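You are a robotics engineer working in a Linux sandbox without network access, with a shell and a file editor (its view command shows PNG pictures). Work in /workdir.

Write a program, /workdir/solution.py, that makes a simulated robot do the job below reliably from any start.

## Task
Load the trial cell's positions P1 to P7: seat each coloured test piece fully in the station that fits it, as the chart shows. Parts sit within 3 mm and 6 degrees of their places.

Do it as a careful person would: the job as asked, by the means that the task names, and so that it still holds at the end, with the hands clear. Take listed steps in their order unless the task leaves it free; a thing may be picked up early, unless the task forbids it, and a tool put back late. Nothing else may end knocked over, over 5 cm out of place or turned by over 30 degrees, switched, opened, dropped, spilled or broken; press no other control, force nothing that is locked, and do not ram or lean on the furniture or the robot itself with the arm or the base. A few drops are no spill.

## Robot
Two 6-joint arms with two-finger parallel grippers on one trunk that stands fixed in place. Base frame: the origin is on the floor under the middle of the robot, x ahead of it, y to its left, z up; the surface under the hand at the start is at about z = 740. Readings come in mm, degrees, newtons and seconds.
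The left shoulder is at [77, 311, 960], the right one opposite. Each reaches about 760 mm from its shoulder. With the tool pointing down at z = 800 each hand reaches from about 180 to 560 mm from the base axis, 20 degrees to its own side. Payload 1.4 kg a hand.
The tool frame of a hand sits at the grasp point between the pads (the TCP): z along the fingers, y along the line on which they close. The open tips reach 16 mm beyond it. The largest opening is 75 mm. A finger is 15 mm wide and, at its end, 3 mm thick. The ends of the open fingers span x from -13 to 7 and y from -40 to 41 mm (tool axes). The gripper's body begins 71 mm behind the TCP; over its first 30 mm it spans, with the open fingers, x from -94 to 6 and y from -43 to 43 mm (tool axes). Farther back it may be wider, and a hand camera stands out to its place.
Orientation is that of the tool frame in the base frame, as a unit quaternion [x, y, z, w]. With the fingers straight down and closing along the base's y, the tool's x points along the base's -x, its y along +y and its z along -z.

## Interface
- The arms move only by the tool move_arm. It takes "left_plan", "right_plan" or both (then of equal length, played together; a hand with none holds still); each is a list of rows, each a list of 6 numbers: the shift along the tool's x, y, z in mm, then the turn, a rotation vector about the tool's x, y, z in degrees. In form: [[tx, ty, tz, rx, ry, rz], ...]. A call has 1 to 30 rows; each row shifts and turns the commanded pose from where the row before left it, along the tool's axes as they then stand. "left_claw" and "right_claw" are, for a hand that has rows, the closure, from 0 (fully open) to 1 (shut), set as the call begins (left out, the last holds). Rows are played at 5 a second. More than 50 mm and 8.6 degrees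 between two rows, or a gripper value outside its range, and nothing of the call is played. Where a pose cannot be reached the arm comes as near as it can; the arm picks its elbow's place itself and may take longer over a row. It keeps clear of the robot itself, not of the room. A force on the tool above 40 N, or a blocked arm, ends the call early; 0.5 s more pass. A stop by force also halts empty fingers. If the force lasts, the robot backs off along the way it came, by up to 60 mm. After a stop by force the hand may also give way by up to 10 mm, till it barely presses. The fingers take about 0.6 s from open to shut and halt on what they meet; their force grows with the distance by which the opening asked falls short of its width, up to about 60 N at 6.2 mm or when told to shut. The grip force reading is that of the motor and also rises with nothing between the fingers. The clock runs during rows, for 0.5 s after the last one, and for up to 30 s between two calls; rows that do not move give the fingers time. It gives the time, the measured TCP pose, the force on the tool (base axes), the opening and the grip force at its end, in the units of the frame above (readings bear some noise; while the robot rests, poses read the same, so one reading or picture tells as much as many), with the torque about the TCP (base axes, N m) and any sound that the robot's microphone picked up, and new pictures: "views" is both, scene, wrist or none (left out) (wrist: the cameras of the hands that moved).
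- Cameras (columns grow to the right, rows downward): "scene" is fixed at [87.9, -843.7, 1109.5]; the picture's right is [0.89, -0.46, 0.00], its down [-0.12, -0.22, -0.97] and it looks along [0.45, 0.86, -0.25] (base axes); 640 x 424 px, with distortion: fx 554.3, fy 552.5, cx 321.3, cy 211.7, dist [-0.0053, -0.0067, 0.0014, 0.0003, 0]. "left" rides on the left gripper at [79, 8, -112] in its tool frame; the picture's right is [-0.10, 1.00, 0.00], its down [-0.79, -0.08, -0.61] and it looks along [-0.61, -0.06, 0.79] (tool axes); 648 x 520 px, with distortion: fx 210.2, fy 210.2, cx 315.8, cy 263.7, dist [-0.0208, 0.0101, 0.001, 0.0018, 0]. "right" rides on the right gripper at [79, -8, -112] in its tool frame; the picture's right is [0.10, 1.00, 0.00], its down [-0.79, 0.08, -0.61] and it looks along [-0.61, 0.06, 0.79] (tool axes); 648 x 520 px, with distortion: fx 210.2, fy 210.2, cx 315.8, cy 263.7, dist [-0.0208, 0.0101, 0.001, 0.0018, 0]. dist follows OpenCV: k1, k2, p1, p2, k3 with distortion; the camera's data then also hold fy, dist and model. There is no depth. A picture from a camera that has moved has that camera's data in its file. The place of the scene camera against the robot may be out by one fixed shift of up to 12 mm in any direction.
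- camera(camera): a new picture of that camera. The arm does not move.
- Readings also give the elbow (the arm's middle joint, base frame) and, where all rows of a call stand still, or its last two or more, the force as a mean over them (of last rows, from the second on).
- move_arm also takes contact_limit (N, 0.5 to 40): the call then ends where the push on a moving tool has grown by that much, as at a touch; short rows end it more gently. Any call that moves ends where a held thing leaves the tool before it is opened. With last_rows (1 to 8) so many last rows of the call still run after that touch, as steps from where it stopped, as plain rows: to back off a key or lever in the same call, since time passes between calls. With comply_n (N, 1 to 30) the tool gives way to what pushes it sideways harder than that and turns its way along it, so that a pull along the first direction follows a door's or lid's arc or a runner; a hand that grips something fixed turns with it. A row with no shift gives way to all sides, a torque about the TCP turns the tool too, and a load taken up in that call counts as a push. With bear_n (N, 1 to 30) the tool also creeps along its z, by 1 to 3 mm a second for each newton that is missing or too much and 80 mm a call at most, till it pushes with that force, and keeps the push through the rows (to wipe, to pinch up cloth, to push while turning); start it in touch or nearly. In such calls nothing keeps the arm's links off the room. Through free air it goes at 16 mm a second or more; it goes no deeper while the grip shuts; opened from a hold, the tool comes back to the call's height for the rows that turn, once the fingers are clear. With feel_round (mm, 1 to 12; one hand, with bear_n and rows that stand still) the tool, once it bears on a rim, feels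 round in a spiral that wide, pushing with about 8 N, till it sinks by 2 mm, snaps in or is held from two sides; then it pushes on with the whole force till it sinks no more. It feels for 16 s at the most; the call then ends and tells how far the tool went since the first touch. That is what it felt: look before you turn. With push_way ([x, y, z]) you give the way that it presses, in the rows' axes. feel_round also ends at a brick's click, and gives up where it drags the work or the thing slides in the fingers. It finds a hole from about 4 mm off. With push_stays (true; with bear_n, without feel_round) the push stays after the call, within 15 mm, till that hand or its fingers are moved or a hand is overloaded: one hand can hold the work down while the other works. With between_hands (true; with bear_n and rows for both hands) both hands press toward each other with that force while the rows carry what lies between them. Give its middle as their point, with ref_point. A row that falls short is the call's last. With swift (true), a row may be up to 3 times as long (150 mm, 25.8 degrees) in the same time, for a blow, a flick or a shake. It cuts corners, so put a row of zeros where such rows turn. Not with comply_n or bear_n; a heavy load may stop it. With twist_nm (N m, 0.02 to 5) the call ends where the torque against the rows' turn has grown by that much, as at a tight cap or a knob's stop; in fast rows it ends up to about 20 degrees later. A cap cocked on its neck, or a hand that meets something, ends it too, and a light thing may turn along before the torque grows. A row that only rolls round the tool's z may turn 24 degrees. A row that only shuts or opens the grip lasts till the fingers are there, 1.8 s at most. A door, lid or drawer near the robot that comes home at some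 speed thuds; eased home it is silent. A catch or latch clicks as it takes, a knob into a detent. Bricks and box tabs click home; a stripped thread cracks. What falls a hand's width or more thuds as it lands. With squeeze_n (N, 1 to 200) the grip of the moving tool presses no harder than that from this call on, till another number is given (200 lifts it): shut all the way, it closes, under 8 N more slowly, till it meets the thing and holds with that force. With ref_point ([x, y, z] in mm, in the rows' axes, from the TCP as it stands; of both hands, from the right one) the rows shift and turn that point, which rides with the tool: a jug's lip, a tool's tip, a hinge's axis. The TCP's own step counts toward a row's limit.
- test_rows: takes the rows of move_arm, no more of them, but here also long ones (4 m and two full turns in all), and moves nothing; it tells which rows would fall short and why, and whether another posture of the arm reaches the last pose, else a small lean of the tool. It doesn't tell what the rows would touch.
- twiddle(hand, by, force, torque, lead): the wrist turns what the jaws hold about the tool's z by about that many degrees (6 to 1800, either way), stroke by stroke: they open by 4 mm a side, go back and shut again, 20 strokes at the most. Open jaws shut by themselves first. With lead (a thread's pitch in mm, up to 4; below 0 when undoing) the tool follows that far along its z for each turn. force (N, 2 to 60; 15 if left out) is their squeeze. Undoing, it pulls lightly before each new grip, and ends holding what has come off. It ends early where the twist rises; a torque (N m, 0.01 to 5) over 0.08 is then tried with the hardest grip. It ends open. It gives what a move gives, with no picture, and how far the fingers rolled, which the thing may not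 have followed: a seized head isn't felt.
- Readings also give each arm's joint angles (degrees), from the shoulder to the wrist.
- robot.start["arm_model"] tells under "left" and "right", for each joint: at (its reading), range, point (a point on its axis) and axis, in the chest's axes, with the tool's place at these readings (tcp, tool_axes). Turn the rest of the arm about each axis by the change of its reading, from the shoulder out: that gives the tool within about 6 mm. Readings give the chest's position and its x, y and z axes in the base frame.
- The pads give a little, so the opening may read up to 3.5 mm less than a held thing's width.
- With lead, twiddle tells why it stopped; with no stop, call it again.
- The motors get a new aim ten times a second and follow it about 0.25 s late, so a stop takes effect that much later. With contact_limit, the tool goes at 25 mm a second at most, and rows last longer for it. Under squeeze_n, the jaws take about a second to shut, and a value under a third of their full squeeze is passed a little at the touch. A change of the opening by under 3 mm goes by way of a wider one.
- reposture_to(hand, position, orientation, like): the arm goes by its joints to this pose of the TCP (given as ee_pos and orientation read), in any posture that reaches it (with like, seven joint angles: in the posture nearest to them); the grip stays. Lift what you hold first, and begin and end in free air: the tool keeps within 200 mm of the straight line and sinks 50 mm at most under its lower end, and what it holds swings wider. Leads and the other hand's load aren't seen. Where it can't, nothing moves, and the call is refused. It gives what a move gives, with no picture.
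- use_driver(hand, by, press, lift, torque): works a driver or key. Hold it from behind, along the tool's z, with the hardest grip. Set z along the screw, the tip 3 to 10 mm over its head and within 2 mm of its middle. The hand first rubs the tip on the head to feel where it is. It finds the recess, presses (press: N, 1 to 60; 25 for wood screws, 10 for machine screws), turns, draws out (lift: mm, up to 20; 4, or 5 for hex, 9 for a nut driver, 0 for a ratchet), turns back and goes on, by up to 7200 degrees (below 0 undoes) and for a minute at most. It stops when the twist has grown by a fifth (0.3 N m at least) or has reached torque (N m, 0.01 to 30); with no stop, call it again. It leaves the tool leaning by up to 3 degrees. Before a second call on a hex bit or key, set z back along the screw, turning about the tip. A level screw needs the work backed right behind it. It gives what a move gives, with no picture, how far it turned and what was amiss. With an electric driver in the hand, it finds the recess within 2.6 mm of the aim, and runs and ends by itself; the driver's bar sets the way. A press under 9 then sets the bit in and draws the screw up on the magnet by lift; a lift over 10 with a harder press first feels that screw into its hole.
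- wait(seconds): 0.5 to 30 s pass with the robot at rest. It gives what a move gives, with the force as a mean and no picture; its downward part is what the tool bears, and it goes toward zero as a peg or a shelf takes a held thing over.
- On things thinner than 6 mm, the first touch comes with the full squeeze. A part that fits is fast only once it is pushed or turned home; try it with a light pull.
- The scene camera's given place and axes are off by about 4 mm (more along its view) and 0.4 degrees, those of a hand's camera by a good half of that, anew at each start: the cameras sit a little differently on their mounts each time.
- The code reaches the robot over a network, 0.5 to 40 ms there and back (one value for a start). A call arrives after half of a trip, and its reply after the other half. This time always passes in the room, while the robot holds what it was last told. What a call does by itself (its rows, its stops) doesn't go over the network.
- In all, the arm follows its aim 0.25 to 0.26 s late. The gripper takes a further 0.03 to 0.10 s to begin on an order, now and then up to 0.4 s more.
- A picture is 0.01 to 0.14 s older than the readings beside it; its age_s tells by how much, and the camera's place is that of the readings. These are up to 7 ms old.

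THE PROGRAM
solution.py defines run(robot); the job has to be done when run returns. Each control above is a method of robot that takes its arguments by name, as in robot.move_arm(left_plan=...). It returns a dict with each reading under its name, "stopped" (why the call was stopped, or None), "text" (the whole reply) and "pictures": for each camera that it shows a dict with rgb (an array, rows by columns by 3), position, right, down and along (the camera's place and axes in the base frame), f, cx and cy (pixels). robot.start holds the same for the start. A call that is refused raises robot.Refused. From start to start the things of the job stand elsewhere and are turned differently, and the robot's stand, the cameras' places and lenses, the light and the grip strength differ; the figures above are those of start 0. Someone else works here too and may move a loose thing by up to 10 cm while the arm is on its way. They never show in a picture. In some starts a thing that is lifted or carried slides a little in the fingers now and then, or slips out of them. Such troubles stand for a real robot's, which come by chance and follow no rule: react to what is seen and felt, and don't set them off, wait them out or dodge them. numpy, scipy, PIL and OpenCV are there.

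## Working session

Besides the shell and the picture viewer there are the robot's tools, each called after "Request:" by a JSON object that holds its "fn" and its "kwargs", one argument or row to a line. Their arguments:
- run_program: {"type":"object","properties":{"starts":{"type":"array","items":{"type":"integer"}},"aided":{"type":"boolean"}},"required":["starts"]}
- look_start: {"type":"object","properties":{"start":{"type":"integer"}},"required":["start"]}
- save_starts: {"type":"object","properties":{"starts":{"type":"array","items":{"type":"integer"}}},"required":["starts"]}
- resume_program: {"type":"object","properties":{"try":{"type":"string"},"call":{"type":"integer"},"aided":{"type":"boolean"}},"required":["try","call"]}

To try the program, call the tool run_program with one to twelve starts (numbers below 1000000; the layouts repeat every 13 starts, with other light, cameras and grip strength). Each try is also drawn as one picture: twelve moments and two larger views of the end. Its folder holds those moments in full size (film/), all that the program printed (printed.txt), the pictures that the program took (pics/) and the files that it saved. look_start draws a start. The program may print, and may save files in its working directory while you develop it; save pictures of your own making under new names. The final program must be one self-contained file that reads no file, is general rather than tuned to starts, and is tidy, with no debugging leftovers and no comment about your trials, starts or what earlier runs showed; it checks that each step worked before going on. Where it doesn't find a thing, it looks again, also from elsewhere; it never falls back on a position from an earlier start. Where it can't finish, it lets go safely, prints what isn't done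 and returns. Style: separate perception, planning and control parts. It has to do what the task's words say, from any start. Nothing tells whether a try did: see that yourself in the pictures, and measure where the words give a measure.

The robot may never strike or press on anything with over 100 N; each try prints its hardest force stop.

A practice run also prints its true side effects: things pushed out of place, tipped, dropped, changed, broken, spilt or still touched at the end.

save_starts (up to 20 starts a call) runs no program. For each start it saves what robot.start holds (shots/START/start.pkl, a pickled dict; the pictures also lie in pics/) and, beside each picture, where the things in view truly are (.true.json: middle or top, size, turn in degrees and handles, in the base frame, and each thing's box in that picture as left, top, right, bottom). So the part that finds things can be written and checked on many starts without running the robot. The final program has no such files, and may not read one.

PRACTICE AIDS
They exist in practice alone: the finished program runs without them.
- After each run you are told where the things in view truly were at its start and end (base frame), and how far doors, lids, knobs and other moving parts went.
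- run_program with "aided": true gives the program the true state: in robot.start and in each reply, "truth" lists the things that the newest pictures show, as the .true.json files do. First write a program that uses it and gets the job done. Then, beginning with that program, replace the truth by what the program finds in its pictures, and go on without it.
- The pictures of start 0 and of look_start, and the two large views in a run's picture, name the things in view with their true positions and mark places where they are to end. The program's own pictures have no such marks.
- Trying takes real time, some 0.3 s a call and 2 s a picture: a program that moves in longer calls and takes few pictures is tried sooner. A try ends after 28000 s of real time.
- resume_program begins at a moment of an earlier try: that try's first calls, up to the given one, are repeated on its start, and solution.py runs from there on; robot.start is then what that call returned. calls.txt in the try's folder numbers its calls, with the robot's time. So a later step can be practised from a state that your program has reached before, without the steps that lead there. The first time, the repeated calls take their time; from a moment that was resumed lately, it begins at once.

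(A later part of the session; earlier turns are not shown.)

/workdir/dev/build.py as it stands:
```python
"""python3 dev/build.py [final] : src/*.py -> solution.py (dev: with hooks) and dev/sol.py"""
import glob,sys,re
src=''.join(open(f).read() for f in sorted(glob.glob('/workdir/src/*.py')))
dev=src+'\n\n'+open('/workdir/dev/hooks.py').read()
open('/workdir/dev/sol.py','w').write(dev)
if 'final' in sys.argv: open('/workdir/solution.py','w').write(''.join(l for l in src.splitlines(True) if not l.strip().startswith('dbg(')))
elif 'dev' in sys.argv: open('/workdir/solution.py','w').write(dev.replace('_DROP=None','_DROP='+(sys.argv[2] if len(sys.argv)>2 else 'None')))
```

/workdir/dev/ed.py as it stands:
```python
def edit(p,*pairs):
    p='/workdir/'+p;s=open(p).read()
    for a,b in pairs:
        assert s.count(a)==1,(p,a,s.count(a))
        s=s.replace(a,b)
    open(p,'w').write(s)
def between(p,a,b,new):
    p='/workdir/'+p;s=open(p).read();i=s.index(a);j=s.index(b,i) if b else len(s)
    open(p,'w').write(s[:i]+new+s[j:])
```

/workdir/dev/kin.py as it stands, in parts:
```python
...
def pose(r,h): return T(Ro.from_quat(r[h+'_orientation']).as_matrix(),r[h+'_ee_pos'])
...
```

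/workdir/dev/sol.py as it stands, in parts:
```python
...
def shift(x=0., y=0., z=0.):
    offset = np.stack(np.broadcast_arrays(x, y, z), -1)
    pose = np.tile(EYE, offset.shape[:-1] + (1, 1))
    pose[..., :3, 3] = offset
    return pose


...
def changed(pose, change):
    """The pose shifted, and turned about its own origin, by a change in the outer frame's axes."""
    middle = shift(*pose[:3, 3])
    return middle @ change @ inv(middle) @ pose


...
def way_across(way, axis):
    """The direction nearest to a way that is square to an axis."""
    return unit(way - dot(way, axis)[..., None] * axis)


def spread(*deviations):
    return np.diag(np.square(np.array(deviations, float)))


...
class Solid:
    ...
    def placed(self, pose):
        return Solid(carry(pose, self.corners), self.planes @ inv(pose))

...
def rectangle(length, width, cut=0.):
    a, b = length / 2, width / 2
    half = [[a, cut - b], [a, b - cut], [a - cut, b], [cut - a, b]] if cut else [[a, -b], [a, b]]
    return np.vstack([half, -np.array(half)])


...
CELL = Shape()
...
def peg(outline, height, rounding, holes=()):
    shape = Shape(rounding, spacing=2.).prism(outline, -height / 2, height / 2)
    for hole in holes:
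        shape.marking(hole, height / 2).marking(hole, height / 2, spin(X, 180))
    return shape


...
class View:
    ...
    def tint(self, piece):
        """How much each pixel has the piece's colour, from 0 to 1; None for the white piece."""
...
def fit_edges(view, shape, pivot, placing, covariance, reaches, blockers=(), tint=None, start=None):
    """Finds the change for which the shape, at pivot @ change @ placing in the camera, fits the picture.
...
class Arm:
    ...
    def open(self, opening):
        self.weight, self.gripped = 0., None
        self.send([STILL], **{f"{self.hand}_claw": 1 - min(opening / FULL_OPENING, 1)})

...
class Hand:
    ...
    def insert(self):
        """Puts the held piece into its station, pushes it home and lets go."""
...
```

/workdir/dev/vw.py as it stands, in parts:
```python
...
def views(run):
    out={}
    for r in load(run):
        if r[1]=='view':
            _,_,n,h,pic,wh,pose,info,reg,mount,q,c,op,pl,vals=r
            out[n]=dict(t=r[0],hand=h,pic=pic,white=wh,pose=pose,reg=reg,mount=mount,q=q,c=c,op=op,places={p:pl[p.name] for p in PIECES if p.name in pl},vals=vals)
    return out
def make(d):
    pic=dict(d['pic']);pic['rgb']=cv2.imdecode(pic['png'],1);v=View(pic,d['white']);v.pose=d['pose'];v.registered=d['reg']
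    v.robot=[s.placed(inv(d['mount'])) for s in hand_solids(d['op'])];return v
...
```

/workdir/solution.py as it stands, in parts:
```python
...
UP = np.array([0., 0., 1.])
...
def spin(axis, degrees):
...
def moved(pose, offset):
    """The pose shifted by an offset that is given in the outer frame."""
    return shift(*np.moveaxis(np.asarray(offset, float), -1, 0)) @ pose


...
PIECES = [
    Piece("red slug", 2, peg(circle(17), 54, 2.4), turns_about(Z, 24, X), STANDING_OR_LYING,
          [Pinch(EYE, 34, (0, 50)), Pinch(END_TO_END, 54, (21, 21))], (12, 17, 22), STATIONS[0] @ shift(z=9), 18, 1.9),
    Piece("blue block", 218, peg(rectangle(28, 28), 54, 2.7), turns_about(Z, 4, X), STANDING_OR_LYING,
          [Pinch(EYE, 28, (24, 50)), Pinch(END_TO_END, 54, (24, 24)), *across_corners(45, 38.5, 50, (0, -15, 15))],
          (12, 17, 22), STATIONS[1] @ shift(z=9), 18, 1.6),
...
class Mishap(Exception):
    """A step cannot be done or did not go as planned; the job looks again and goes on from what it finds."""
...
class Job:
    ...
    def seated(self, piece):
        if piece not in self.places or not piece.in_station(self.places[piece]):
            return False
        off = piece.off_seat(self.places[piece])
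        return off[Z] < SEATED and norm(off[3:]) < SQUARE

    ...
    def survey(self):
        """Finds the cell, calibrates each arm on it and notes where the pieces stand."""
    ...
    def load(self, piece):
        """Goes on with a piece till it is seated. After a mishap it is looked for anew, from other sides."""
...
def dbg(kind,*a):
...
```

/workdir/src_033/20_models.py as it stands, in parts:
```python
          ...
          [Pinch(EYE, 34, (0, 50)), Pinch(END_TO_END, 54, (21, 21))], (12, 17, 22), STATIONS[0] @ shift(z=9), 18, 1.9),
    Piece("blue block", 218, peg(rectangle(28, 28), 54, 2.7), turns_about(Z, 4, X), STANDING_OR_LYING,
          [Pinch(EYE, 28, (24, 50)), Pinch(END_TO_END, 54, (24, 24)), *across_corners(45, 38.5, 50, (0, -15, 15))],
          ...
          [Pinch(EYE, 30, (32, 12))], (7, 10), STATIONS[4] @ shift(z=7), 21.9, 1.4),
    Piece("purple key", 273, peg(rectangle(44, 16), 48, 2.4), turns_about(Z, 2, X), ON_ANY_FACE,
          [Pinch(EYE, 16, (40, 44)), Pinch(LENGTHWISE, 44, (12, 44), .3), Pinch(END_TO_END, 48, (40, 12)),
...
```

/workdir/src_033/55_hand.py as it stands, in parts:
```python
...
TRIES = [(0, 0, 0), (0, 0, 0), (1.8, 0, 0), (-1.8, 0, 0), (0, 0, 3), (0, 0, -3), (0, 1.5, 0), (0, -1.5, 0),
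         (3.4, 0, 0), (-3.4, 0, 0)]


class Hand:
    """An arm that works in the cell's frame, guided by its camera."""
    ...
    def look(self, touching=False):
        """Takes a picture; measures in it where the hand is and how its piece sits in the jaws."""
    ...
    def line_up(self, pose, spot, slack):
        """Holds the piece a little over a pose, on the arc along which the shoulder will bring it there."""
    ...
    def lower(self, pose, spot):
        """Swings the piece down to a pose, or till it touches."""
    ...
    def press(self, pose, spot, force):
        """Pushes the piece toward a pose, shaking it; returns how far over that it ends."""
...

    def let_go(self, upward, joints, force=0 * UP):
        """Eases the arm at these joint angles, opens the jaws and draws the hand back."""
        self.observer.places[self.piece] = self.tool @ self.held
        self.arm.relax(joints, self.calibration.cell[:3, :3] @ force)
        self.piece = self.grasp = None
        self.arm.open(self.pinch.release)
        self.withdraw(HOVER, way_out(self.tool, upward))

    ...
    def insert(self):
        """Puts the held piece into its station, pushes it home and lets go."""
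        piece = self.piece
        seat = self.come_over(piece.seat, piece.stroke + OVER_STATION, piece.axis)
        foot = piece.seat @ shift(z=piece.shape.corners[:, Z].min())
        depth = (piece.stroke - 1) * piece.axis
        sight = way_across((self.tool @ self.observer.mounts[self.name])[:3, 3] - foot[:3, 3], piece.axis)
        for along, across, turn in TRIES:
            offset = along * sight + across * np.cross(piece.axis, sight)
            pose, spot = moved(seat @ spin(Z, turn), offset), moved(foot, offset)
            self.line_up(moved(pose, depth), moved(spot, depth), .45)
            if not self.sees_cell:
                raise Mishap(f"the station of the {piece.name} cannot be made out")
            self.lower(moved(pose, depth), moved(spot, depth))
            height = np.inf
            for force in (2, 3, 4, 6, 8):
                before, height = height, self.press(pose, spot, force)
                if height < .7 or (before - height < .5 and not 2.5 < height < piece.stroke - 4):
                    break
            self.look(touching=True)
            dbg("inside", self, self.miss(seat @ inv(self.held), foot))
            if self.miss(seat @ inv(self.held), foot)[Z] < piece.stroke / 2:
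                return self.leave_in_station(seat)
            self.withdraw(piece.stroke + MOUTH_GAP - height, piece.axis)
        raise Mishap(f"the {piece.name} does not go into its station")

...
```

```bash
cd /workdir; cat > dev/offers.py <<'EOF'
import glob,pickle,sys,collections,numpy as np
stroke={'red slug':18,'blue block':18,'green bush':31.6,'yellow plug':18,'orange shaft':21.9,'purple key':16,'white link':18.6}
res=collections.defaultdict(list)
for run in sys.argv[1:]:
  for d in sorted(glob.glob(f'runs/{run}_start*')):
    cur=None;seq=[]
    for l in open(d+'/log.txt'):
        if 'PLAN' in l:
            if seq: res[cur].append((d[5:],seq))
            w=l.split();cur=(w[2]+' '+w[3],w[7]);seq=[]
        elif ' inside [' in l:
            v=[float(x) for x in l.split('[')[1].split(']')[0].split()]
            seq.append(round(stroke[cur[0]]-v[2],1))
    if seq: res[cur].append((d[5:],seq))
for k,v in sorted(res.items()):
    n=[len(s) for _,s in v]
    print(k,len(v),'offers',dict(sorted(collections.Counter(n).items())))
    for d,s in v:
        if len(s)>2: print('     ',d,s)
EOF
python3 dev/offers.py 027 028 029 030 034
```

```text
('blue block', 'w28+24') 55 offers {1: 50, 2: 3, 3: 2}
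      028_start71 [1.5, 1.6, 17.1]
      029_start77 [1.3, 1.8, 17.2]
('blue block', 'w38+12') 5 offers {2: 1, 3: 3, 9: 1}
      027_start55 [1.5, 0.9, 17.3]
      028_start68 [1.2, 1.1, 2.3, -0.7, 0.9, 1.2, 0.9, 1.1, 17.2]
      029_start81 [1.7, 2.0, 17.2]
      030_start94 [1.5, 1.3, 17.1]
('green bush', 'w34+24') 60 offers {1: 59, 3: 1}
      028_start68 [2.7, 2.8, 31.3]
('orange shaft', 'w30+24') 91 offers {1: 91}
('purple key', 'w44+24') 56 offers {1: 52, 2: 2, 3: 1, 10: 1}
      027_start57 [3.0, 2.9, 15.3]
      027_start61 [-0.4, -0.5, -0.3, -0.6, 0.2, -0.4, -0.5, -0.3, -1.2, -0.7]
('purple key', 'w46+12') 6 offers {1: 1, 5: 4, 10: 1}
      027_start55 [2.5, 2.0, 2.0, 0.4, 15.2]
      029_start81 [2.6, 2.3, 2.4, 1.0, 15.1]
      030_start94 [2.1, 1.7, 1.8, 0.9, 15.1]
      034_start120 [2.4, 2.1, 2.2, 1.4, 2.0, -1.0, 2.4, 2.1, 2.2, -0.9]
      034_start120 [-0.2, 1.1, 1.9, 1.4, 15.2]
('red slug', 'w34+24') 60 offers {1: 60}
('white link', 'w24+24') 54 offers {1: 54}
('white link', 'w64+11') 5 offers {1: 5}
('yellow plug', 'w26+24') 57 offers {1: 55, 2: 2}
('yellow plug', 'w30+12') 3 offers {1: 3}
```

```bash
cd /workdir; cat > dev/t_corner.py <<'EOF'

def run(robot):
    dbg('start', robot)
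    job = Job(robot); job.survey()
    for k in _WHICH_: job.load(PIECES[k])
    print([p.name for p in PIECES if job.seated(p)])
EOF
python3 dev/build.py dev; sed 's/_WHICH_/(5, 1)/' dev/t_corner.py >> solution.py; tail -8 solution.py
```

```text
            if n>=_DROP.get('views',99): return
    Job.views_for=_views

def run(robot):
    dbg('start', robot)
    job = Job(robot); job.survey()
    for k in (5, 1): job.load(PIECES[k])
    print([p.name for p in PIECES if job.seated(p)])
```

Request:
{"fn": "run_program", "kwargs": {
  "starts": [55,68,81,120],
  "aided": true
}}

```text
start 55: the program ran to its end; ended at 475 s after 275 calls; force stops 0; side effects: none; picture: runs/035_start55/film.png
truly, at the start (base frame, mm): round slug middle [471.0, 86.0, 767.0], turned 90.0 degrees; square block middle [583.0, -366.0, 767.0], turned 158.0 degrees; hollow bush middle [473.0, -193.0, 762.0], turned 55.0 degrees; hexagon plug middle [517.0, 137.0, 768.0], turned 90.0 degrees; short shaft middle [514.0, 262.0, 755.0], turned -141.0 degrees; flat key middle [413.0, 391.0, 764.0], turned -155.0 degrees; two-hole link middle [495.0, -22.0, 751.0], turned -155.0 degrees
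truly, at the end (base frame, mm): round slug middle [471.0, 86.0, 767.0], turned 90.0 degrees; square block middle [708.0, 160.0, 837.0], turned -151.0 degrees; hollow bush middle [473.0, -193.0, 762.0], turned 55.0 degrees; hexagon plug middle [517.0, 137.0, 768.0], turned 90.0 degrees; short shaft middle [514.0, 262.0, 755.0], turned -141.0 degrees; flat key middle [708.0, -51.0, 823.0], turned 90.0 degrees; two-hole link middle [495.0, -22.0, 751.0], turned -155.0 degrees; position chart middle [921.0, 36.0, 873.0], turned -100.0 degrees
['blue block', 'purple key']

start 68: the program ran to its end; ended at 612 s after 389 calls; force stops 0; side effects: none; picture: runs/035_start68/film.png
truly, at the start (base frame, mm): round slug middle [471.0, 85.0, 767.0], turned 90.0 degrees; square block middle [583.0, -366.0, 767.0], turned 158.0 degrees; hollow bush middle [473.0, -193.0, 762.0], turned 55.0 degrees; hexagon plug middle [517.0, 137.0, 768.0], turned 90.0 degrees; short shaft middle [514.0, 262.0, 755.0], turned -141.0 degrees; flat key middle [413.0, 391.0, 764.0], turned -155.0 degrees; two-hole link middle [495.0, -22.0, 751.0], turned -155.0 degrees
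truly, at the end (base frame, mm): round slug middle [427.0, 56.0, 767.0], turned 93.0 degrees; square block middle [708.0, 160.0, 837.0], turned -151.0 degrees; hollow bush middle [473.0, -193.0, 762.0], turned 55.0 degrees; hexagon plug middle [517.0, 137.0, 768.0], turned 90.0 degrees; short shaft middle [514.0, 262.0, 755.0], turned -141.0 degrees; flat key middle [708.0, -51.0, 823.0], turned 90.0 degrees; two-hole link middle [495.0, -22.0, 751.0], turned -155.0 degrees; position chart middle [921.0, 36.0, 873.0], turned -100.0 degrees
['blue block', 'purple key']

start 81: the program ran to its end; ended at 577 s after 347 calls; force stops 0; side effects: none; picture: runs/035_start81/film.png
truly, at the start (base frame, mm): round slug middle [471.0, 85.0, 767.0], turned 90.0 degrees; square block middle [583.0, -366.0, 767.0], turned 158.0 degrees; hollow bush middle [473.0, -193.0, 762.0], turned 55.0 degrees; hexagon plug middle [517.0, 137.0, 768.0], turned 90.0 degrees; short shaft middle [514.0, 262.0, 755.0], turned -141.0 degrees; flat key middle [413.0, 391.0, 764.0], turned -155.0 degrees; two-hole link middle [495.0, -22.0, 751.0], turned -155.0 degrees
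truly, at the end (base frame, mm): round slug middle [471.0, 85.0, 767.0], turned 90.0 degrees; square block middle [708.0, 160.0, 837.0], turned -151.0 degrees; hollow bush middle [473.0, -193.0, 762.0], turned 55.0 degrees; hexagon plug middle [517.0, 137.0, 768.0], turned 90.0 degrees; short shaft middle [514.0, 262.0, 755.0], turned -141.0 degrees; flat key middle [708.0, -51.0, 823.0], turned 91.0 degrees; two-hole link middle [495.0, -22.0, 751.0], turned -155.0 degrees; position chart middle [921.0, 36.0, 873.0], turned -100.0 degrees
the right arm was stopped: stopped in row 8 (right hand): the held thing left the tool; the commanded pose is now the measured one
['blue block', 'purple key']

start 120: the program ran to its end; ended at 859 s after 573 calls; force stops 0; side effects: none; picture: runs/035_start120/film.png
truly, at the start (base frame, mm): round slug middle [471.0, 85.0, 767.0], turned 90.0 degrees; square block middle [583.0, -366.0, 767.0], turned 158.0 degrees; hollow bush middle [473.0, -193.0, 762.0], turned 55.0 degrees; hexagon plug middle [517.0, 137.0, 768.0], turned 90.0 degrees; short shaft middle [514.0, 262.0, 755.0], turned -141.0 degrees; flat key middle [413.0, 391.0, 764.0], turned -155.0 degrees; two-hole link middle [495.0, -22.0, 751.0], turned -155.0 degrees
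truly, at the end (base frame, mm): round slug middle [471.0, 85.0, 767.0], turned 90.0 degrees; square block middle [708.0, 160.0, 837.0], turned -151.0 degrees; hollow bush middle [473.0, -193.0, 762.0], turned 55.0 degrees; hexagon plug middle [517.0, 137.0, 768.0], turned 90.0 degrees; short shaft middle [514.0, 262.0, 755.0], turned -141.0 degrees; flat key middle [708.0, -51.0, 823.0], turned 90.0 degrees; two-hole link middle [495.0, -22.0, 751.0], turned -155.0 degrees; position chart middle [921.0, 36.0, 873.0], turned -100.0 degrees
the purple key does not go into its station
['blue block', 'purple key']
```

```bash
cd /workdir; for s in 55 68 81 120; do echo "== $s"; awk '/PLAN/{print} /GRIP/{print} /held q/{h=$0} /inside/{print h; print}' runs/035_start$s/log.txt | cut -c1-170; done
```

```text
== 55
  78.9 PLAN purple key left lean 10 w16+24 c20.4 [-200.9  339.3   27. ] -> [-250.    0.   12.]
  97.8 GRIP purple key 15.6 want 16 at [ 0.6  1.6 16.5]
 140.4 PLAN purple key right lean 65 w46+12 c16.3 [-254.9   -7.6   34. ] -> None
 174.4 GRIP purple key 45.0 want 46.0 at [16.9 -0.1 18.3]
 211.9   held q0.88 chg [ 0.  -0.  -0.  -0.5  1.4 -0.4]  [ 95.9 -97.5  83.2] T[708.0, -47.0, 835.0] y88.0 t15
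 211.9   inside [-0.8 -0.1 13.8  0.4  0.   0.1] F [-1.7, 0.9, 3.4]
 237.6   held q0.94 chg [ 0.  -0.  -0.  -0.3  1.6 -0.3]  [ 95.9 -97.4  83.3] T[708.0, -47.0, 835.0] y88.0 t15
 237.6   inside [-0.9  0.  13.9  0.6  0.1  0.1] F [-6.9, -1.1, 1.8]
 253.2   held q0.90 chg [-0.1  0.   0.1 -0.4  1.6 -0.3]  [ 95.8 -98.3  83.6] T[708.0, -48.0, 836.0] y87.0 t15
 253.2   inside [-0.1  0.1 14.   0.9  0.3 -0.1] F [0.0, 1.8, 2.3]
 274.9   held q0.91 chg [-0.1  0.   0.1 -0.3  1.3 -0.3]  [ 97.3 -95.8  84.2] T[710.0, -46.0, 836.0] y87.0 t15
 274.9   inside [-2.3  1.4 15.2  0.6  0.3  0.1] F [-6.1, -1.2, 3.3]
 290.7   held q0.86 chg [-0.1  0.   0.  -0.4  0.8 -0.3]  [  95.8 -101.4   70.9] T[708.0, -51.0, 823.0] y90.0 t15
 290.7   inside [-0.1 -0.   1.   0.6 -0.2  2.6] F [-4.1, -0.3, 2.1]
 296.7 PLAN blue block right lean 20 w28+24 c11.7 [ -31.  -413.9   37.3] -> [-250.  -40.   15.]
 314.9 GRIP blue block 27.6 want 28 at [ 5.4  0.3 19.8]
 357.2 PLAN blue block left lean 60 w38+12 c7.5 [-249.8  -38.5   35.8] -> None
 386.0 GRIP blue block 37.4 want 38.5 at [18.6 -0.1 11. ]
 430.6   held q0.64 chg [ 1.5  0.1 -1.  -0.4  1.3 -0.2]  [ 95.7 110.2 100.6] T[710.0, 160.0, 853.0] y-151.0 t0
 430.6   inside [-0.3  0.5 16.6  0.1  0.1  0.2] F [-3.1, 1.1, 4.0]
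 450.9   held q0.63 chg [ 1.6  0.1 -1.4 -0.2  1.2 -0. ]  [ 96.  110.2 100.7] T[710.0, 160.0, 853.0] y-151.0 t0
 450.9   inside [-0.1  0.3 16.7 -0.  -0.   0.1] F [-5.3, 0.7, 3.8]
 469.0   held q0.62 chg [ 1.3  0.1 -1.1 -0.4  1.5 -0.2]  [ 94.5 110.5  84.7] T[708.0, 160.0, 837.0] y-151.0 t0
 469.0   inside [-1.1  1.3  0.7 -0.  -0.1  0.1] F [-4.4, 0.3, 4.1]
== 68
  77.5 PLAN purple key left lean 10 w16+24 c20.5 [-200.9  339.2   27.4] -> [-250.    0.   12.]
  94.7 GRIP purple key 15.2 want 16 at [ 1.7  0.3 16.3]
 138.6 PLAN purple key right lean 65 w46+12 c16.1 [-255.2   -7.5   34.1] -> None
 172.6 GRIP purple key 44.9 want 46.0 at [17.3  0.9 19. ]
 242.4   held q0.93 chg [ 0.1 -0.  -0.2 -0.2  0.7 -0.1]  [ 95.6 -97.8  82.9] T[708.0, -48.0, 835.0] y88.0 t15
 242.4   inside [-0.6 -0.3 13.5  0.6  0.3 -0.2] F [-0.5, 1.0, 1.9]
 259.8   held q0.92 chg [ 0.2 -0.  -0.3 -0.1  1.  -0.1]  [ 95.7 -97.6  83.1] T[708.0, -48.0, 835.0] y88.0 t15
 259.8   inside [-0.7 -0.3 13.7  0.3 -0.  -0.4] F [-0.7, 1.7, 3.4]
 282.6   held q0.91 chg [ 0.2 -0.  -0.3 -0.1  0.9 -0.1]  [ 95.3 -98.2  82.7] T[708.0, -48.0, 835.0] y88.0 t14
 282.6   inside [-0.3 -0.4 13.2  0.8  0.4 -0.2] F [-3.2, -0.2, 1.9]
 297.0   held q0.91 chg [ 0.2 -0.  -0.2  0.1  1.   0. ]  [ 97.3 -95.9  84. ] T[710.0, -46.0, 836.0] y88.0 t14
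 297.0   inside [-2.3  1.4 15.1  0.4  0.4 -0.1] F [-4.7, -0.8, 2.2]
 323.9   held q0.89 chg [ 0.4  0.  -0.5  0.3  1.7  0.1]  [  96.4 -101.    70.3] T[708.0, -51.0, 823.0] y90.0 t16
 323.9   inside [-0.4  0.4  0.5  0.4 -0.9  1.7] F [0.4, 3.1, 6.1]
 330.4 PLAN blue block right lean 20 w28+24 c11.7 [ -30.8 -414.2   37.3] -> [-250. -120.   15.]
 345.6 GRIP blue block 27.6 want 28 at [ 7.3  0.3 21.8]
 392.7 PLAN blue block left lean 60 w38+12 c7.5 [-248.7 -118.6   36.2] -> None
 417.0 GRIP blue block 37.5 want 38.5 at [18.4  1.1 12. ]
 457.5   held q0.76 chg [ 1.3 -0.  -1.  -3.4  1.4 -1.8]  [ 95.7 110.2 100.7] T[709.0, 159.0, 853.0] y-147.0 t0
 457.5   inside [-0.4  0.6 16.7  0.3  0.2  0.7] F [-1.9, 1.4, 3.3]
 472.8   held q0.71 chg [ 1.2 -0.  -1.  -2.5  1.2 -1.3]  [ 95.8 110.4 100.6] T[709.0, 159.0, 853.0] y-148.0 t0
 472.8   inside [-0.2  0.5 16.6 -0.1  0.   0.3] F [-4.6, 0.6, 4.3]
 489.1   held q0.74 chg [ 0.8  0.1 -0.8  0.4  0.6  0.4]  [ 94.6 110.7  99.7] T[708.0, 160.0, 852.0] y-148.0 t0
 489.1   inside [-1.   1.4 15.7 -0.  -0.1 -0.1] F [-2.5, 0.8, 2.4]
 505.5   held q0.80 chg [ 2.1  0.  -1.5 -3.2  1.6 -1.6] SLID [ 95.5 110.4 101. ] T[711.0, 159.0, 854.0] y-148.0 t0
 505.5   inside [-0.6  1.  17.   0.6  0.4  3.3] F [-6.7, 2.0, 2.3]
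 518.1   held q0.75 chg [ 0.6  0.  -0.5 -0.3  1.8 -0.1]  [ 95.4 110.4 100.7] T[710.0, 159.0, 853.0] y-148.0 t0
 518.1   inside [-0.6  0.7 16.7  0.   0.2  3. ] F [-1.9, 0.9, 3.6]
 545.8   held q0.75 chg [ 1.1  0.1 -0.8 -0.2  1.3 -0. ]  [ 95.4 110.6 101.2] T[709.0, 159.0, 853.0] y-154.0 t0
 545.8   inside [-0.2  0.6 17.2 -0.5 -0.5 -3.1] F [-4.2, 0.9, 2.5]
 560.0   held q0.72 chg [ 1.1  0.1 -0.8 -0.3  1.4 -0. ]  [ 95.6 110.5 100.4] T[710.0, 159.0, 853.0] y-151.0 t1
 560.0   inside [-0.3  0.8 16.4  0.  -0.   0.2] F [-2.8, -0.1, 3.0]
 587.9   held q0.73 chg [ 1.3  0.1 -0.9 -0.4  1.7 -0. ]  [ 96.5 110.3 101.2] T[710.0, 159.0, 853.0] y-151.0 t1
 587.9   inside [ 0.4 -0.1 17.2 -0.3  0.  -0. ] F [-2.9, 1.7, 4.1]
 605.7   held q0.67 chg [ 1.3  0.1 -1.1 -0.5  1.6 -0.2]  [ 94.7 110.6  84.7] T[708.0, 160.0, 837.0] y-151.0 t0
 605.7   inside [-0.8  1.   0.7 -0.6 -0.5  0.3] F [-2.6, -0.3, 4.3]
== 81
  79.4 PLAN purple key left lean 10 w16+24 c20.3 [-201.   339.4   27.2] -> [-250.    0.   12.]
  95.7 GRIP purple key 15.6 want 16 at [ 2.4 -0.  17.1]
 132.4 PLAN purple key right lean 65 w46+12 c16.2 [-253.3   -7.4   33.9] -> None
 182.6 GRIP purple key 45.1 want 46.0 at [17.4 -0.2 16.3]
 217.9   held q0.85 chg [ 0.  -0.  -0.  -0.3  0.9 -0.2]  [ 95.4 -97.9  83. ] T[708.0, -48.0, 835.0] y88.0 t15
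 217.9   inside [-0.4 -0.5 13.6  0.4 -0.1  0. ] F [-5.7, -1.7, 2.9]
 234.3   held q0.88 chg [ 0.1 -0.  -0.1 -0.2  0.8 -0.1]  [ 95.8 -97.4  83.3] T[708.0, -47.0, 835.0] y88.0 t15
 234.3   inside [-0.8 -0.2 14.   0.4 -0.1 -0.2] F [-0.4, 0.5, 2.2]
 253.5   held q0.86 chg [-0.1 -0.   0.  -0.2  1.  -0.1]  [ 95.5 -97.9  83.3] T[708.0, -48.0, 835.0] y88.0 t15
 253.5   inside [-0.4 -0.3 13.8  0.8  0.1 -0.2] F [2.8, 2.6, 2.9]
 272.6   held q0.87 chg [ 0.2 -0.1 -0.3  0.3  0.7  0.1]  [ 96.9 -96.   84. ] T[709.0, -46.0, 836.0] y88.0 t15
 272.6   inside [-2.   0.9 15.   0.2 -0.  -0.2] F [2.6, 2.9, 2.8]
 284.1   held q0.86 chg [-0.2  0.   0.3 -0.3  0.6 -0.3]  [  95.7 -101.6   71. ] T[708.0, -52.0, 823.0] y91.0 t15
 284.1   inside [ 0.2 -0.5  1.  -0.2 -0.3  2.6] F [0.8, 0.8, -0.7]
 290.6 PLAN blue block right lean 20 w28+24 c11.7 [ -31.1 -414.    37.2] -> [-250.  -40.   15.]
 308.5 GRIP blue block 27.5 want 28 at [ 7.3  0.6 22.6]
 321.1 PLAN blue block right lean 20 w28+24 c11.7 [ -28.6 -415.7   37.4] -> [-250.  -40.   15.]
 335.1 GRIP blue block 27.8 want 28 at [ 5.2 -0.1 20.8]
 371.3 PLAN blue block left lean 60 w38+12 c7.5 [-248.3  -36.9   36.1] -> None
 398.2 GRIP blue block 37.5 want 38.5 at [16.1  0.2 11.2]
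 430.5   held q0.79 chg [ 1.7  0.  -1.5 -0.2  1.   0.2]  [ 95.7 110.4 100.4] T[709.0, 159.0, 853.0] y-151.0 t0
 430.5   inside [-0.2  0.6 16.4  0.1 -0.   0.1] F [-4.2, 0.9, 3.9]
 444.4   held q0.83 chg [ 1.6  0.  -1.4 -0.4  1.3  0. ]  [ 95.7 110.3 100.3] T[709.0, 159.0, 853.0] y-151.0 t0
 444.4   inside [-0.2  0.6 16.3  0.2 -0.   0.2] F [-1.7, -0.6, 4.5]
 465.1   held q0.86 chg [ 1.4  0.   0.8 -0.2  0.9 -0. ] SLID [ 94.6 110.6 100.5] T[710.0, 159.0, 853.0] y-151.0 t0
 465.1   inside [-1.2  1.5 16.5  0.4  0.2  0.4] F [-5.1, 1.0, 3.6]
 483.3   held q0.80 chg [-0.8  0.1 -3.4 -0.2  0.2  0. ] SLID [ 98.4 109.7 105. ] T[715.0, 158.0, 855.0] y-151.0 t1
 483.3   inside [ 2.1 -1.6 21.  -0.4 -0.7  0.4] F [-0.9, -0.8, 1.7]
 499.9   held q0.81 chg [-0.7 -0.   0.5 -0.2  0.9 -0.1]  [101.6 107.6 104.1] T[717.0, 156.0, 855.0] y-148.0 t3
 499.9   inside [ 4.  -5.3 20.2 -1.  -1.2  3.1] F [0.5, -0.4, 1.6]
 522.3   held q0.85 chg [ 1.7  0.  -1.8  0.2  1.1  0.1]  [ 96.  110.3 101.1] T[709.0, 159.0, 854.0] y-154.0 t0
 522.3   inside [ 0.   0.3 17.1  0.  -0.1 -2.8] F [-5.4, 0.5, 3.3]
 540.7   held q0.87 chg [ 1.7  0.1 -1.8 -0.1  0.8 -0. ]  [ 96.4 110.  100.6] T[710.0, 159.0, 853.0] y-151.0 t0
 540.7   inside [ 0.4 -0.1 16.6  0.1 -0.5  0.6] F [-6.7, 0.4, 3.8]
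 554.7   held q0.77 chg [ 1.7  0.1 -1.8 -0.   1.4  0. ]  [ 95.9 110.4 100.1] T[709.0, 160.0, 853.0] y-151.0 t1
 554.7   inside [-0.1  0.5 16.1  0.1 -0.   0.3] F [-7.0, 1.0, 3.4]
 571.3   held q0.82 chg [ 1.5  0.1 -1.6 -0.5  1.5 -0.3]  [ 94.9 110.5  84.6] T[708.0, 160.0, 837.0] y-151.0 t0
 571.3   inside [-0.6  0.9  0.6 -0.3 -0.5  0.1] F [-2.7, -0.5, 1.8]
== 120
  70.8 PLAN purple key left lean 10 w16+24 c20.9 [-200.9  339.3   27.3] -> [-250.    0.   12.]
  91.0 GRIP purple key 15.4 want 16 at [ 1.9  0.3 15.8]
 133.1 PLAN purple key right lean 65 w46+12 c16.8 [-255.3   -9.1   33.9] -> None
 172.8 GRIP purple key 44.8 want 46.0 at [17.  -1.1 16.3]
 238.4   held q0.89 chg [ 0.1 -0.  -0.2  0.1  0.7 -0.2]  [ 95.6 -97.6  83.1] T[708.0, -48.0, 835.0] y88.0 t15
 238.4   inside [-0.7 -0.3 13.7  0.3  0.  -0.1] F [-6.0, -1.7, 2.6]
 258.3   held q0.91 chg [ 0.1 -0.  -0.2  0.   0.7 -0.1]  [ 95.7 -97.5  83.1] T[708.0, -48.0, 835.0] y88.0 t15
 258.3   inside [-0.8 -0.2 13.8  0.5  0.  -0.1] F [-7.3, -1.4, 3.3]
 276.5   held q0.94 chg [ 0.  -0.  -0.  -0.2  0.7 -0.2]  [ 95.3 -98.   82.9] T[708.0, -48.0, 835.0] y88.0 t15
 276.5   inside [-0.4 -0.5 13.5  0.6  0.2 -0.2] F [1.6, 1.6, 3.6]
 294.4   held q0.87 chg [-0.2  0.   0.3 -0.7  0.8 -0.5]  [105.9 -94.3  85.7] T[718.0, -44.0, 838.0] y88.0 t15
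 294.4   inside [-3.5 10.6 17.1  2.   0.7 -0.5] F [8.0, 4.6, 0.9]
 318.0   held q0.93 chg [ 0.1  0.  -0.2  0.2  0.3  0. ]  [ 95.4 -97.3  83.2] T[708.0, -47.0, 835.0] y91.0 t15
 318.0   inside [-0.9 -0.5 13.9  0.5 -0.2  2.3] F [-2.1, 0.9, 2.4]
 337.2   held q0.90 chg [-0.1 -0.   0.1 -0.7  1.1 -0.5]  [ 95.8 -96.4  84. ] T[708.0, -46.0, 836.0] y85.0 t15
 337.2   inside [-1.7 -0.1 14.9  0.4  0.2 -3. ] F [-8.4, -2.2, 3.0]
 356.5   held q0.92 chg [ 0.2  0.  -0.2  0.3  0.7  0.1]  [ 95.8 -97.5  83.1] T[708.0, -47.0, 835.0] y88.0 t15
 356.5   inside [-0.8 -0.3 13.8 -0.1 -0.2 -0.1] F [-0.5, 1.3, 4.4]
 378.2   held q0.94 chg [ 0.  -0.  -0.1 -0.3  0.9 -0.2]  [ 95.8 -97.4  83.2] T[708.0, -47.0, 835.0] y88.0 t15
 378.2   inside [-1.   0.  13.9  0.8  0.2 -0.4] F [-3.3, -0.5, 2.4]
 426.3   held q0.91 chg [-0.1 -0.   0.1 -0.6  1.  -0.3]  [ 95.3 -97.9  83. ] T[708.0, -48.0, 835.0] y88.0 t15
 426.3   inside [-0.6 -0.3 13.6  1.3  0.4 -0.5] F [-4.1, -0.1, 2.5]
 447.4   held q0.73 chg [ 1.3 -0.2 -1.8  1.2 -0.5  0.5]  [105.9 -94.3  85.7] T[719.0, -44.0, 838.0] y88.0 t15
 447.4   inside [-3.5 10.6 17.1  2.   0.7 -0.6] F [8.1, 4.1, 1.6]
 513.1 PLAN purple key right lean 65 w46+12 c16.4 [-138.2 -359.9   34.6] -> None
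 540.1 GRIP purple key 44.9 want 46.0 at [14.  -0.3 17.8]
 580.6   held q0.89 chg [ 0.8  0.2 -1.4  0.2  3.  -0. ]  [ 98.3 -95.6  83.8] T[710.0, -46.0, 836.0] y87.0 t16
 580.6   inside [-2.4  2.4 14.9  0.5 -0.1 -0.4] F [-6.8, -1.5, 2.8]
 608.2   held q0.90 chg [ 0.8  0.1 -1.1  1.1  2.7  0.6]  [ 97.4 -96.4  83.4] T[709.0, -47.0, 836.0] y87.0 t16
 608.2   inside [-1.8  1.4 14.3  0.4 -0.  -0.3] F [3.0, 3.1, 5.1]
 624.9   held q0.88 chg [ 0.5  0.  -0.8  0.2  2.7  0.1]  [ 96.8 -97.   83.3] T[709.0, -47.0, 836.0] y87.0 t15
 624.9   inside [-1.5  1.3 14.1  1.6  0.7 -0.3] F [4.8, 2.8, 1.4]
 648.9   held q0.90 chg [ 0.5  0.1 -0.9  0.3  3.4  0.1]  [ 97.5 -96.5  83.4] T[709.0, -47.0, 836.0] y88.0 t16
 648.9   inside [-1.7  1.5 14.3  0.3  0.2 -0. ] F [4.5, 3.0, 4.9]
 683.3   held q0.83 chg [ 0.7  0.  -1.   0.6  1.9  0.4]  [ 96.5 -96.9  83.5] T[709.0, -47.0, 836.0] y92.0 t16
 683.3   inside [-1.2  0.5 14.3  0.3 -0.1  2.5] F [-3.5, 0.6, 2.8]
 707.2   held q0.88 chg [ 0.1 -0.  -0.4 -1.   2.9 -0.5]  [ 96.6 -95.9  84. ] T[709.0, -46.0, 836.0] y85.0 t15
 707.2   inside [-2.1  0.7 15.   0.5 -0.  -3.4] F [1.4, 1.1, 2.4]
 725.0   held q0.81 chg [ 0.2  0.  -0.4 -0.1  1.9 -0.1]  [  96.7 -101.    70.7] T[709.0, -51.0, 823.0] y89.0 t17
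 725.0   inside [-0.2  0.4  0.9 -0.4 -1.   0.5] F [-10.6, -3.5, 6.2]
 731.5 PLAN blue block right lean 20 w28+24 c11.7 [ -31.9 -413.7   37.4] -> [-250.  -40.   15.]
 749.8 GRIP blue block 27.6 want 28 at [ 7.2 -0.  22.3]
 789.7 PLAN blue block left lean 60 w38+12 c7.5 [-247.   -36.7   35.2] -> None
 814.7 GRIP blue block 37.3 want 38.5 at [18.9 -1.6 12.2]
 853.3   held q0.65 chg [ 1.4  0.  -1.4 -0.3  0.8 -0.2]  [ 94.3 110.6  84.7] T[708.0, 160.0, 837.0] y-151.0 t0
 853.3   inside [-1.2  1.4  0.7 -0.1 -0.2  0.2] F [-6.6, 1.3, -0.3]
```

```bash
cd /workdir; cat dev/rec.py; echo ------; cat dev/vw.py; echo ------; cat dev/ed.py; grep -n "def refine_piece" -A22 src/30_vision.py; grep -n "def changed" -A6 src/10_geometry.py
```

```text
import pickle,numpy as np
np.set_printoptions(precision=2,suppress=True,linewidth=170)
def load(run):
    out=[]
    with open(f'/workdir/runs/{run}/rec.pkl','rb') as f:
        while True:
            try: out.append(pickle.load(f))
            except EOFError: break
    return out
------
"""python3 dev/vw.py RUN n1 n2 .. -> v/g.png : whole pictures of these views with the cell's edges"""
import sys; sys.path.insert(0,'/workdir/dev')
from rec import *; import sol; from sol import *
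def views(run):
    out={}
    for r in load(run):
        if r[1]=='view':
            _,_,n,h,pic,wh,pose,info,reg,mount,q,c,op,pl,vals=r
            out[n]=dict(t=r[0],hand=h,pic=pic,white=wh,pose=pose,reg=reg,mount=mount,q=q,c=c,op=op,places={p:pl[p.name] for p in PIECES if p.name in pl},vals=vals)
    return out
def make(d):
    pic=dict(d['pic']);pic['rgb']=cv2.imdecode(pic['png'],1);v=View(pic,d['white']);v.pose=d['pose'];v.registered=d['reg']
    v.robot=[s.placed(inv(d['mount'])) for s in hand_solids(d['op'])];return v
def draw(v,shapes,k=1):
    im=(255*(v.image.clip(0,255)/255)**.7).astype(np.uint8);im=cv2.resize(im,None,fx=k,fy=k,interpolation=cv2.INTER_CUBIC)
    for shape,P,col in shapes:
        pts=shape.edges_seen_from((inv(P)@v.pose)[:3,3])[0];loc=carry(inv(v.pose)@P,pts);ok=v.shows(loc)
        for s in v.robot: ok&=~s.hides(np.zeros(3),loc)
        for p in (v.pixels(loc[ok])+.5)*k-.5: cv2.circle(im,tuple((p*8).astype(int)),3,col,-1,cv2.LINE_AA,3)
    return im
if __name__=='__main__':
    V=views(sys.argv[1]);ims=[]
    for n in map(int,sys.argv[2:]):
        v=make(V[n]);ims.append(draw(v,[(CELL,EYE,(0,255,255))]+[(p.shape,P,(0,255,0)) for p,P in V[n]['places'].items()]))
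    while len(ims)%2 and len(ims)>1: ims.append(ims[0]*0)
    cv2.imwrite('/workdir/v/g.png',(np.vstack([np.hstack(ims[k:k+2]) for k in range(0,len(ims),2)]))[...,::-1])
------
def edit(p,*pairs):
    p='/workdir/'+p;s=open(p).read()
    for a,b in pairs:
        assert s.count(a)==1,(p,a,s.count(a))
        s=s.replace(a,b)
    open(p,'w').write(s)
def between(p,a,b,new):
    p='/workdir/'+p;s=open(p).read();i=s.index(a);j=s.index(b,i) if b else len(s)
    open(p,'w').write(s[:i]+new+s[j:])
509:def refine_piece(view, piece, pose, covariance, reaches, others, tint, start=None):
510-    """Fits a piece that is near this pose in the cell; the covariance is in the cell's axes."""
511-    middle = shift(*pose[:3, 3])
512-    fit = fit_edges(view, piece.shape, inv(view.pose) @ middle, inv(middle) @ pose, covariance, reaches,
513-                    blockers_near(view, pose, others), tint, start)
514-    return changed(pose, fit.change), fit
515-
516-
517-def colour_share(view, piece, pose, others, tint):
518-    """How much of what should show of a piece at this pose has its colour."""
519-    local = carry(inv(view.pose) @ pose, .75 * piece.shape.samples[0])
520-    local = local[view.shows(local)]
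521-    for solid in (*view.robot, *blockers_near(view, pose, others)):
522-        local = local[~solid.hides(np.zeros(3), local)]
523-    return view.sample(tint, view.pixels(local)).mean() if len(local) > 10 else 0.
524-
525-
526-def find_piece(view, piece, others=(), near=None, radius=130.):
527-    """The best sighting of a loose piece in this view, or None. Others are solids that may hide it."""
528-    area = WHOLE_TABLE if near is None else np.array([near[:2] - radius, near[:2] + radius])
529-    tint = view.tint(piece)
530-    hidden = view.robot_mask | view.cover([*CELL.solids, *RAIL_FRAME, *others], grow=1)
531-    sightings = []
78:def changed(pose, change):
79-    """The pose shifted, and turned about its own origin, by a change in the outer frame's axes."""
80-    middle = shift(*pose[:3, 3])
81-    return middle @ change @ inv(middle) @ pose
82-
83-
84-def line_between(start, end, step=8.):
```

```bash
cd /workdir; python3 dev/build.py none; cat > dev/t_round.py <<'EOF'
import sys; sys.path.insert(0,'/workdir/dev')
from vw import *
import glob,copy
ORI={0:(562,0),1:(612,-50),2:(512,-100),3:(612,50),5:(512,0),6:(562,0),7:(512,-100),8:(562,-50),9:(512,-50),10:(512,0),11:(512,100),12:(512,50)}
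def shape_for(name,r,k=0):
    if name=='blue block': return peg(rectangle(28,28,k) if k else rectangle(28,28),54,r)
    return peg(rectangle(44,16,k) if k else rectangle(44,16),48,r)
runs=[d.split('/')[-1] for p in sys.argv[2:] for d in sorted(glob.glob(f'/workdir/runs/{p}*'))]
name=sys.argv[1];piece=[p for p in PIECES if name in p.name][0]
cases=[]
for run in runs:
    lay=int(run.split('start')[1])%13
    if lay not in ORI: continue
    V=views(run);C=shift(*ORI[lay],752)
    for r in load(run):
        if r[1]=='held' and r[3]==piece.name and r[8]:
            d=V[r[2]];P=d['pose']@inv(d['mount'])@r[4]
            T=[t for t in r[8] if t['name'].split()[-1]==name]
            if not T or not d['reg'] or norm(P[:2,3]-piece.seat[:2,3])>12 or P[2,3]<piece.seat[2,3]+10 : continue
            cases.append((run,d,r[4],np.array(T[0]['centre'])-C[:3,3],T[0]['yaw']))
print(len(cases))
cases=cases[::max(1,len(cases)//40)]
made=[make(c[1]) for c in cases]
for rr in (2.7,2.4,2.0,1.6,1.2):
    shape=shape_for(piece.name,rr);out=[]
    for (run,d,held,tc,ty),v in zip(cases,made):
        mount=d['mount'];middle=shift(*held[:3,3]);tw=np.r_[0,0,0,held[:3,2]]*3
        near=[s.placed(inv(v.pose)) for s in CELL.solids]
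        fit=fit_edges(v,shape,inv(mount)@middle,inv(middle)@held,spread(3,.4,3,.4,2.5,.4)+np.outer(tw,tw),(5,3,2,2,2),near,v.tint(piece))
        P=v.pose@inv(mount)@changed(held,fit.change);e=P[:3,3]-tc
        sight=way_across(v.pose[:3,3]-P[:3,3],piece.axis)
        yaw=np.degrees(np.arctan2(P[1,0],P[0,0]));per=90 if name=='block' else 180
        out.append([e@sight,e@np.cross(piece.axis,sight),e@piece.axis,(yaw-ty+per/2)%per-per/2,fit.quality])
    out=np.array(out);print(rr,'along across up yaw q',out.mean(0),out.std(0))
EOF
export OPENBLAS_NUM_THREADS=1; for n in block key; do echo corner $n; python3 dev/t_round.py $n 035_; echo face $n; python3 dev/t_round.py $n 023_; done
```

```text
corner block
76
2.7 along across up yaw q [ 2.2 -0.3 -0.2  0.7  0.8] [1.  0.3 0.6 1.5 0.1]
2.4 along across up yaw q [ 1.6 -0.3 -0.3  0.7  0.8] [0.9 0.3 0.6 1.5 0.1]
2.0 along across up yaw q [ 0.9 -0.3 -0.3  0.8  0.8] [0.7 0.3 0.5 1.4 0.1]
1.6 along across up yaw q [ 0.1 -0.3 -0.3  0.9  0.8] [0.6 0.3 0.5 1.1 0.1]
1.2 along across up yaw q [-0.7 -0.3 -0.3  1.1  0.8] [0.5 0.3 0.5 0.9 0.1]
face block
32
2.7 along across up yaw q [ 0.2 -0.2  0.1 -0.7  0.8] [1.1 0.3 0.5 0.6 0.1]
2.4 along across up yaw q [-0.1 -0.2  0.1 -0.8  0.8] [1.1 0.3 0.5 0.6 0.1]
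2.0 along across up yaw q [-0.4 -0.2  0.  -0.7  0.8] [1.  0.3 0.5 0.6 0.1]
1.6 along across up yaw q [-0.8 -0.1 -0.1 -0.7  0.8] [1.  0.3 0.5 0.6 0.1]
1.2 along across up yaw q [-1.1 -0.1 -0.1 -0.8  0.8] [1.2 0.3 0.4 0.6 0.1]
corner key
127
2.7 along across up yaw q [ 0.9 -0.1 -0.2  2.   0.9] [0.8 0.3 0.3 0.9 0. ]
2.4 along across up yaw q [ 0.5 -0.1 -0.2  1.8  0.9] [0.8 0.3 0.3 0.9 0. ]
2.0 along across up yaw q [-0.1 -0.1 -0.1  1.6  0.9] [0.8 0.3 0.3 1.  0.1]
1.6 along across up yaw q [-0.6 -0.  -0.1  1.4  0.9] [0.8 0.3 0.3 1.  0. ]
1.2 along across up yaw q [-1.1 -0.  -0.1  1.2  0.9] [0.9 0.3 0.3 1.  0. ]
face key
28
2.7 along across up yaw q [ 0.5 -0.4  0.2 -0.1  0.9] [0.5 0.3 0.4 1.  0.1]
2.4 along across up yaw q [ 0.2 -0.4  0.2 -0.2  0.9] [0.5 0.3 0.4 1.  0.1]
2.0 along across up yaw q [-0.2 -0.4  0.1 -0.1  0.9] [0.5 0.3 0.4 1.  0.1]
1.6 along across up yaw q [-0.6 -0.3  0.1 -0.1  0.9] [0.5 0.3 0.4 1.  0.1]
1.2 along across up yaw q [-0.9 -0.3  0.   0.   0.9] [0.5 0.3 0.4 1.  0.1]
```

```bash
cd /workdir; cat > /tmp/e.py <<'EOF'
import sys; sys.path.insert(0,'/workdir/dev')
from ed import *
edit('src/20_models.py',
 ("peg(rectangle(28, 28), 54, 2.7)","peg(rectangle(28, 28), 54, 2.)"),
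 ("peg(rectangle(44, 16), 48, 2.4)","peg(rectangle(44, 16), 48, 2.)"))
edit('src/55_hand.py',
 ("""         (3.4, 0, 0), (-3.4, 0, 0)]
""","""         (3.4, 0, 0), (-3.4, 0, 0)]
# How it is moved from there, without lifting it, while it is caught in the station's mouth.
WRIGGLES = np.array([(0, 0, 2.5), (1.5, 0, 0), (0, 0, -2.5), (-1.5, 0, 0)])
"""),
 ("""    def let_go(self, upward, joints, force=0 * UP):
""","""    def push_home(self, pose, spot):
        \"\"\"Presses ever harder while the piece yields; returns how far over the pose it ends.\"\"\"
        height = np.inf
        for force in (2, 3, 4, 6, 8):
            before, height = height, self.press(pose, spot, force)
            if height < .7 or (before - height < .5 and not 2.5 < height < self.piece.stroke - 4):
                break
        return height

    def let_go(self, upward, joints, force=0 * UP):
"""))
between('src/55_hand.py',"        for along, across, turn in TRIES:\n","            self.look(touching=True)\n","""
        def offered(along, across, turn):
            offset = along * sight + across * np.cross(piece.axis, sight)
            return moved(seat @ spin(Z, turn), offset), moved(foot, offset)

        for offer in TRIES:
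            pose, spot = offered(*offer)
            self.line_up(moved(pose, depth), moved(spot, depth), .45)
            if not self.sees_cell:
                raise Mishap(f"the station of the {piece.name} cannot be made out")
            self.lower(moved(pose, depth), moved(spot, depth))
            height = self.push_home(pose, spot)
            for wriggled in offer + WRIGGLES:
                if .5 < piece.stroke - height < 4:
                    dbg("NOTE wriggle", wriggled)
                    height = self.push_home(*offered(*wriggled))
""")
EOF
python3 /tmp/e.py; sed -n '/def insert/,/def back_off/p' src/55_hand.py; python3 dev/build.py dev; sed 's/_WHICH_/(5, 1)/' dev/t_corner.py >> solution.py
```

```text
    def insert(self):
        """Puts the held piece into its station, pushes it home and lets go."""
        piece = self.piece
        seat = self.come_over(piece.seat, piece.stroke + OVER_STATION, piece.axis)
        foot = piece.seat @ shift(z=piece.shape.corners[:, Z].min())
        depth = (piece.stroke - 1) * piece.axis
        sight = way_across((self.tool @ self.observer.mounts[self.name])[:3, 3] - foot[:3, 3], piece.axis)

        def offered(along, across, turn):
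            offset = along * sight + across * np.cross(piece.axis, sight)
            return moved(seat @ spin(Z, turn), offset), moved(foot, offset)

        for offer in TRIES:
            pose, spot = offered(*offer)
            self.line_up(moved(pose, depth), moved(spot, depth), .45)
            if not self.sees_cell:
                raise Mishap(f"the station of the {piece.name} cannot be made out")
            self.lower(moved(pose, depth), moved(spot, depth))
            height = self.push_home(pose, spot)
            for wriggled in offer + WRIGGLES:
                if .5 < piece.stroke - height < 4:
                    dbg("NOTE wriggle", wriggled)
                    height = self.push_home(*offered(*wriggled))
            self.look(touching=True)
            dbg("inside", self, self.miss(seat @ inv(self.held), foot))
            if self.miss(seat @ inv(self.held), foot)[Z] < piece.stroke / 2:
                return self.leave_in_station(seat)
            self.withdraw(piece.stroke + MOUTH_GAP - height, piece.axis)
        raise Mishap(f"the {piece.name} does not go into its station")

    def back_off(self):
```

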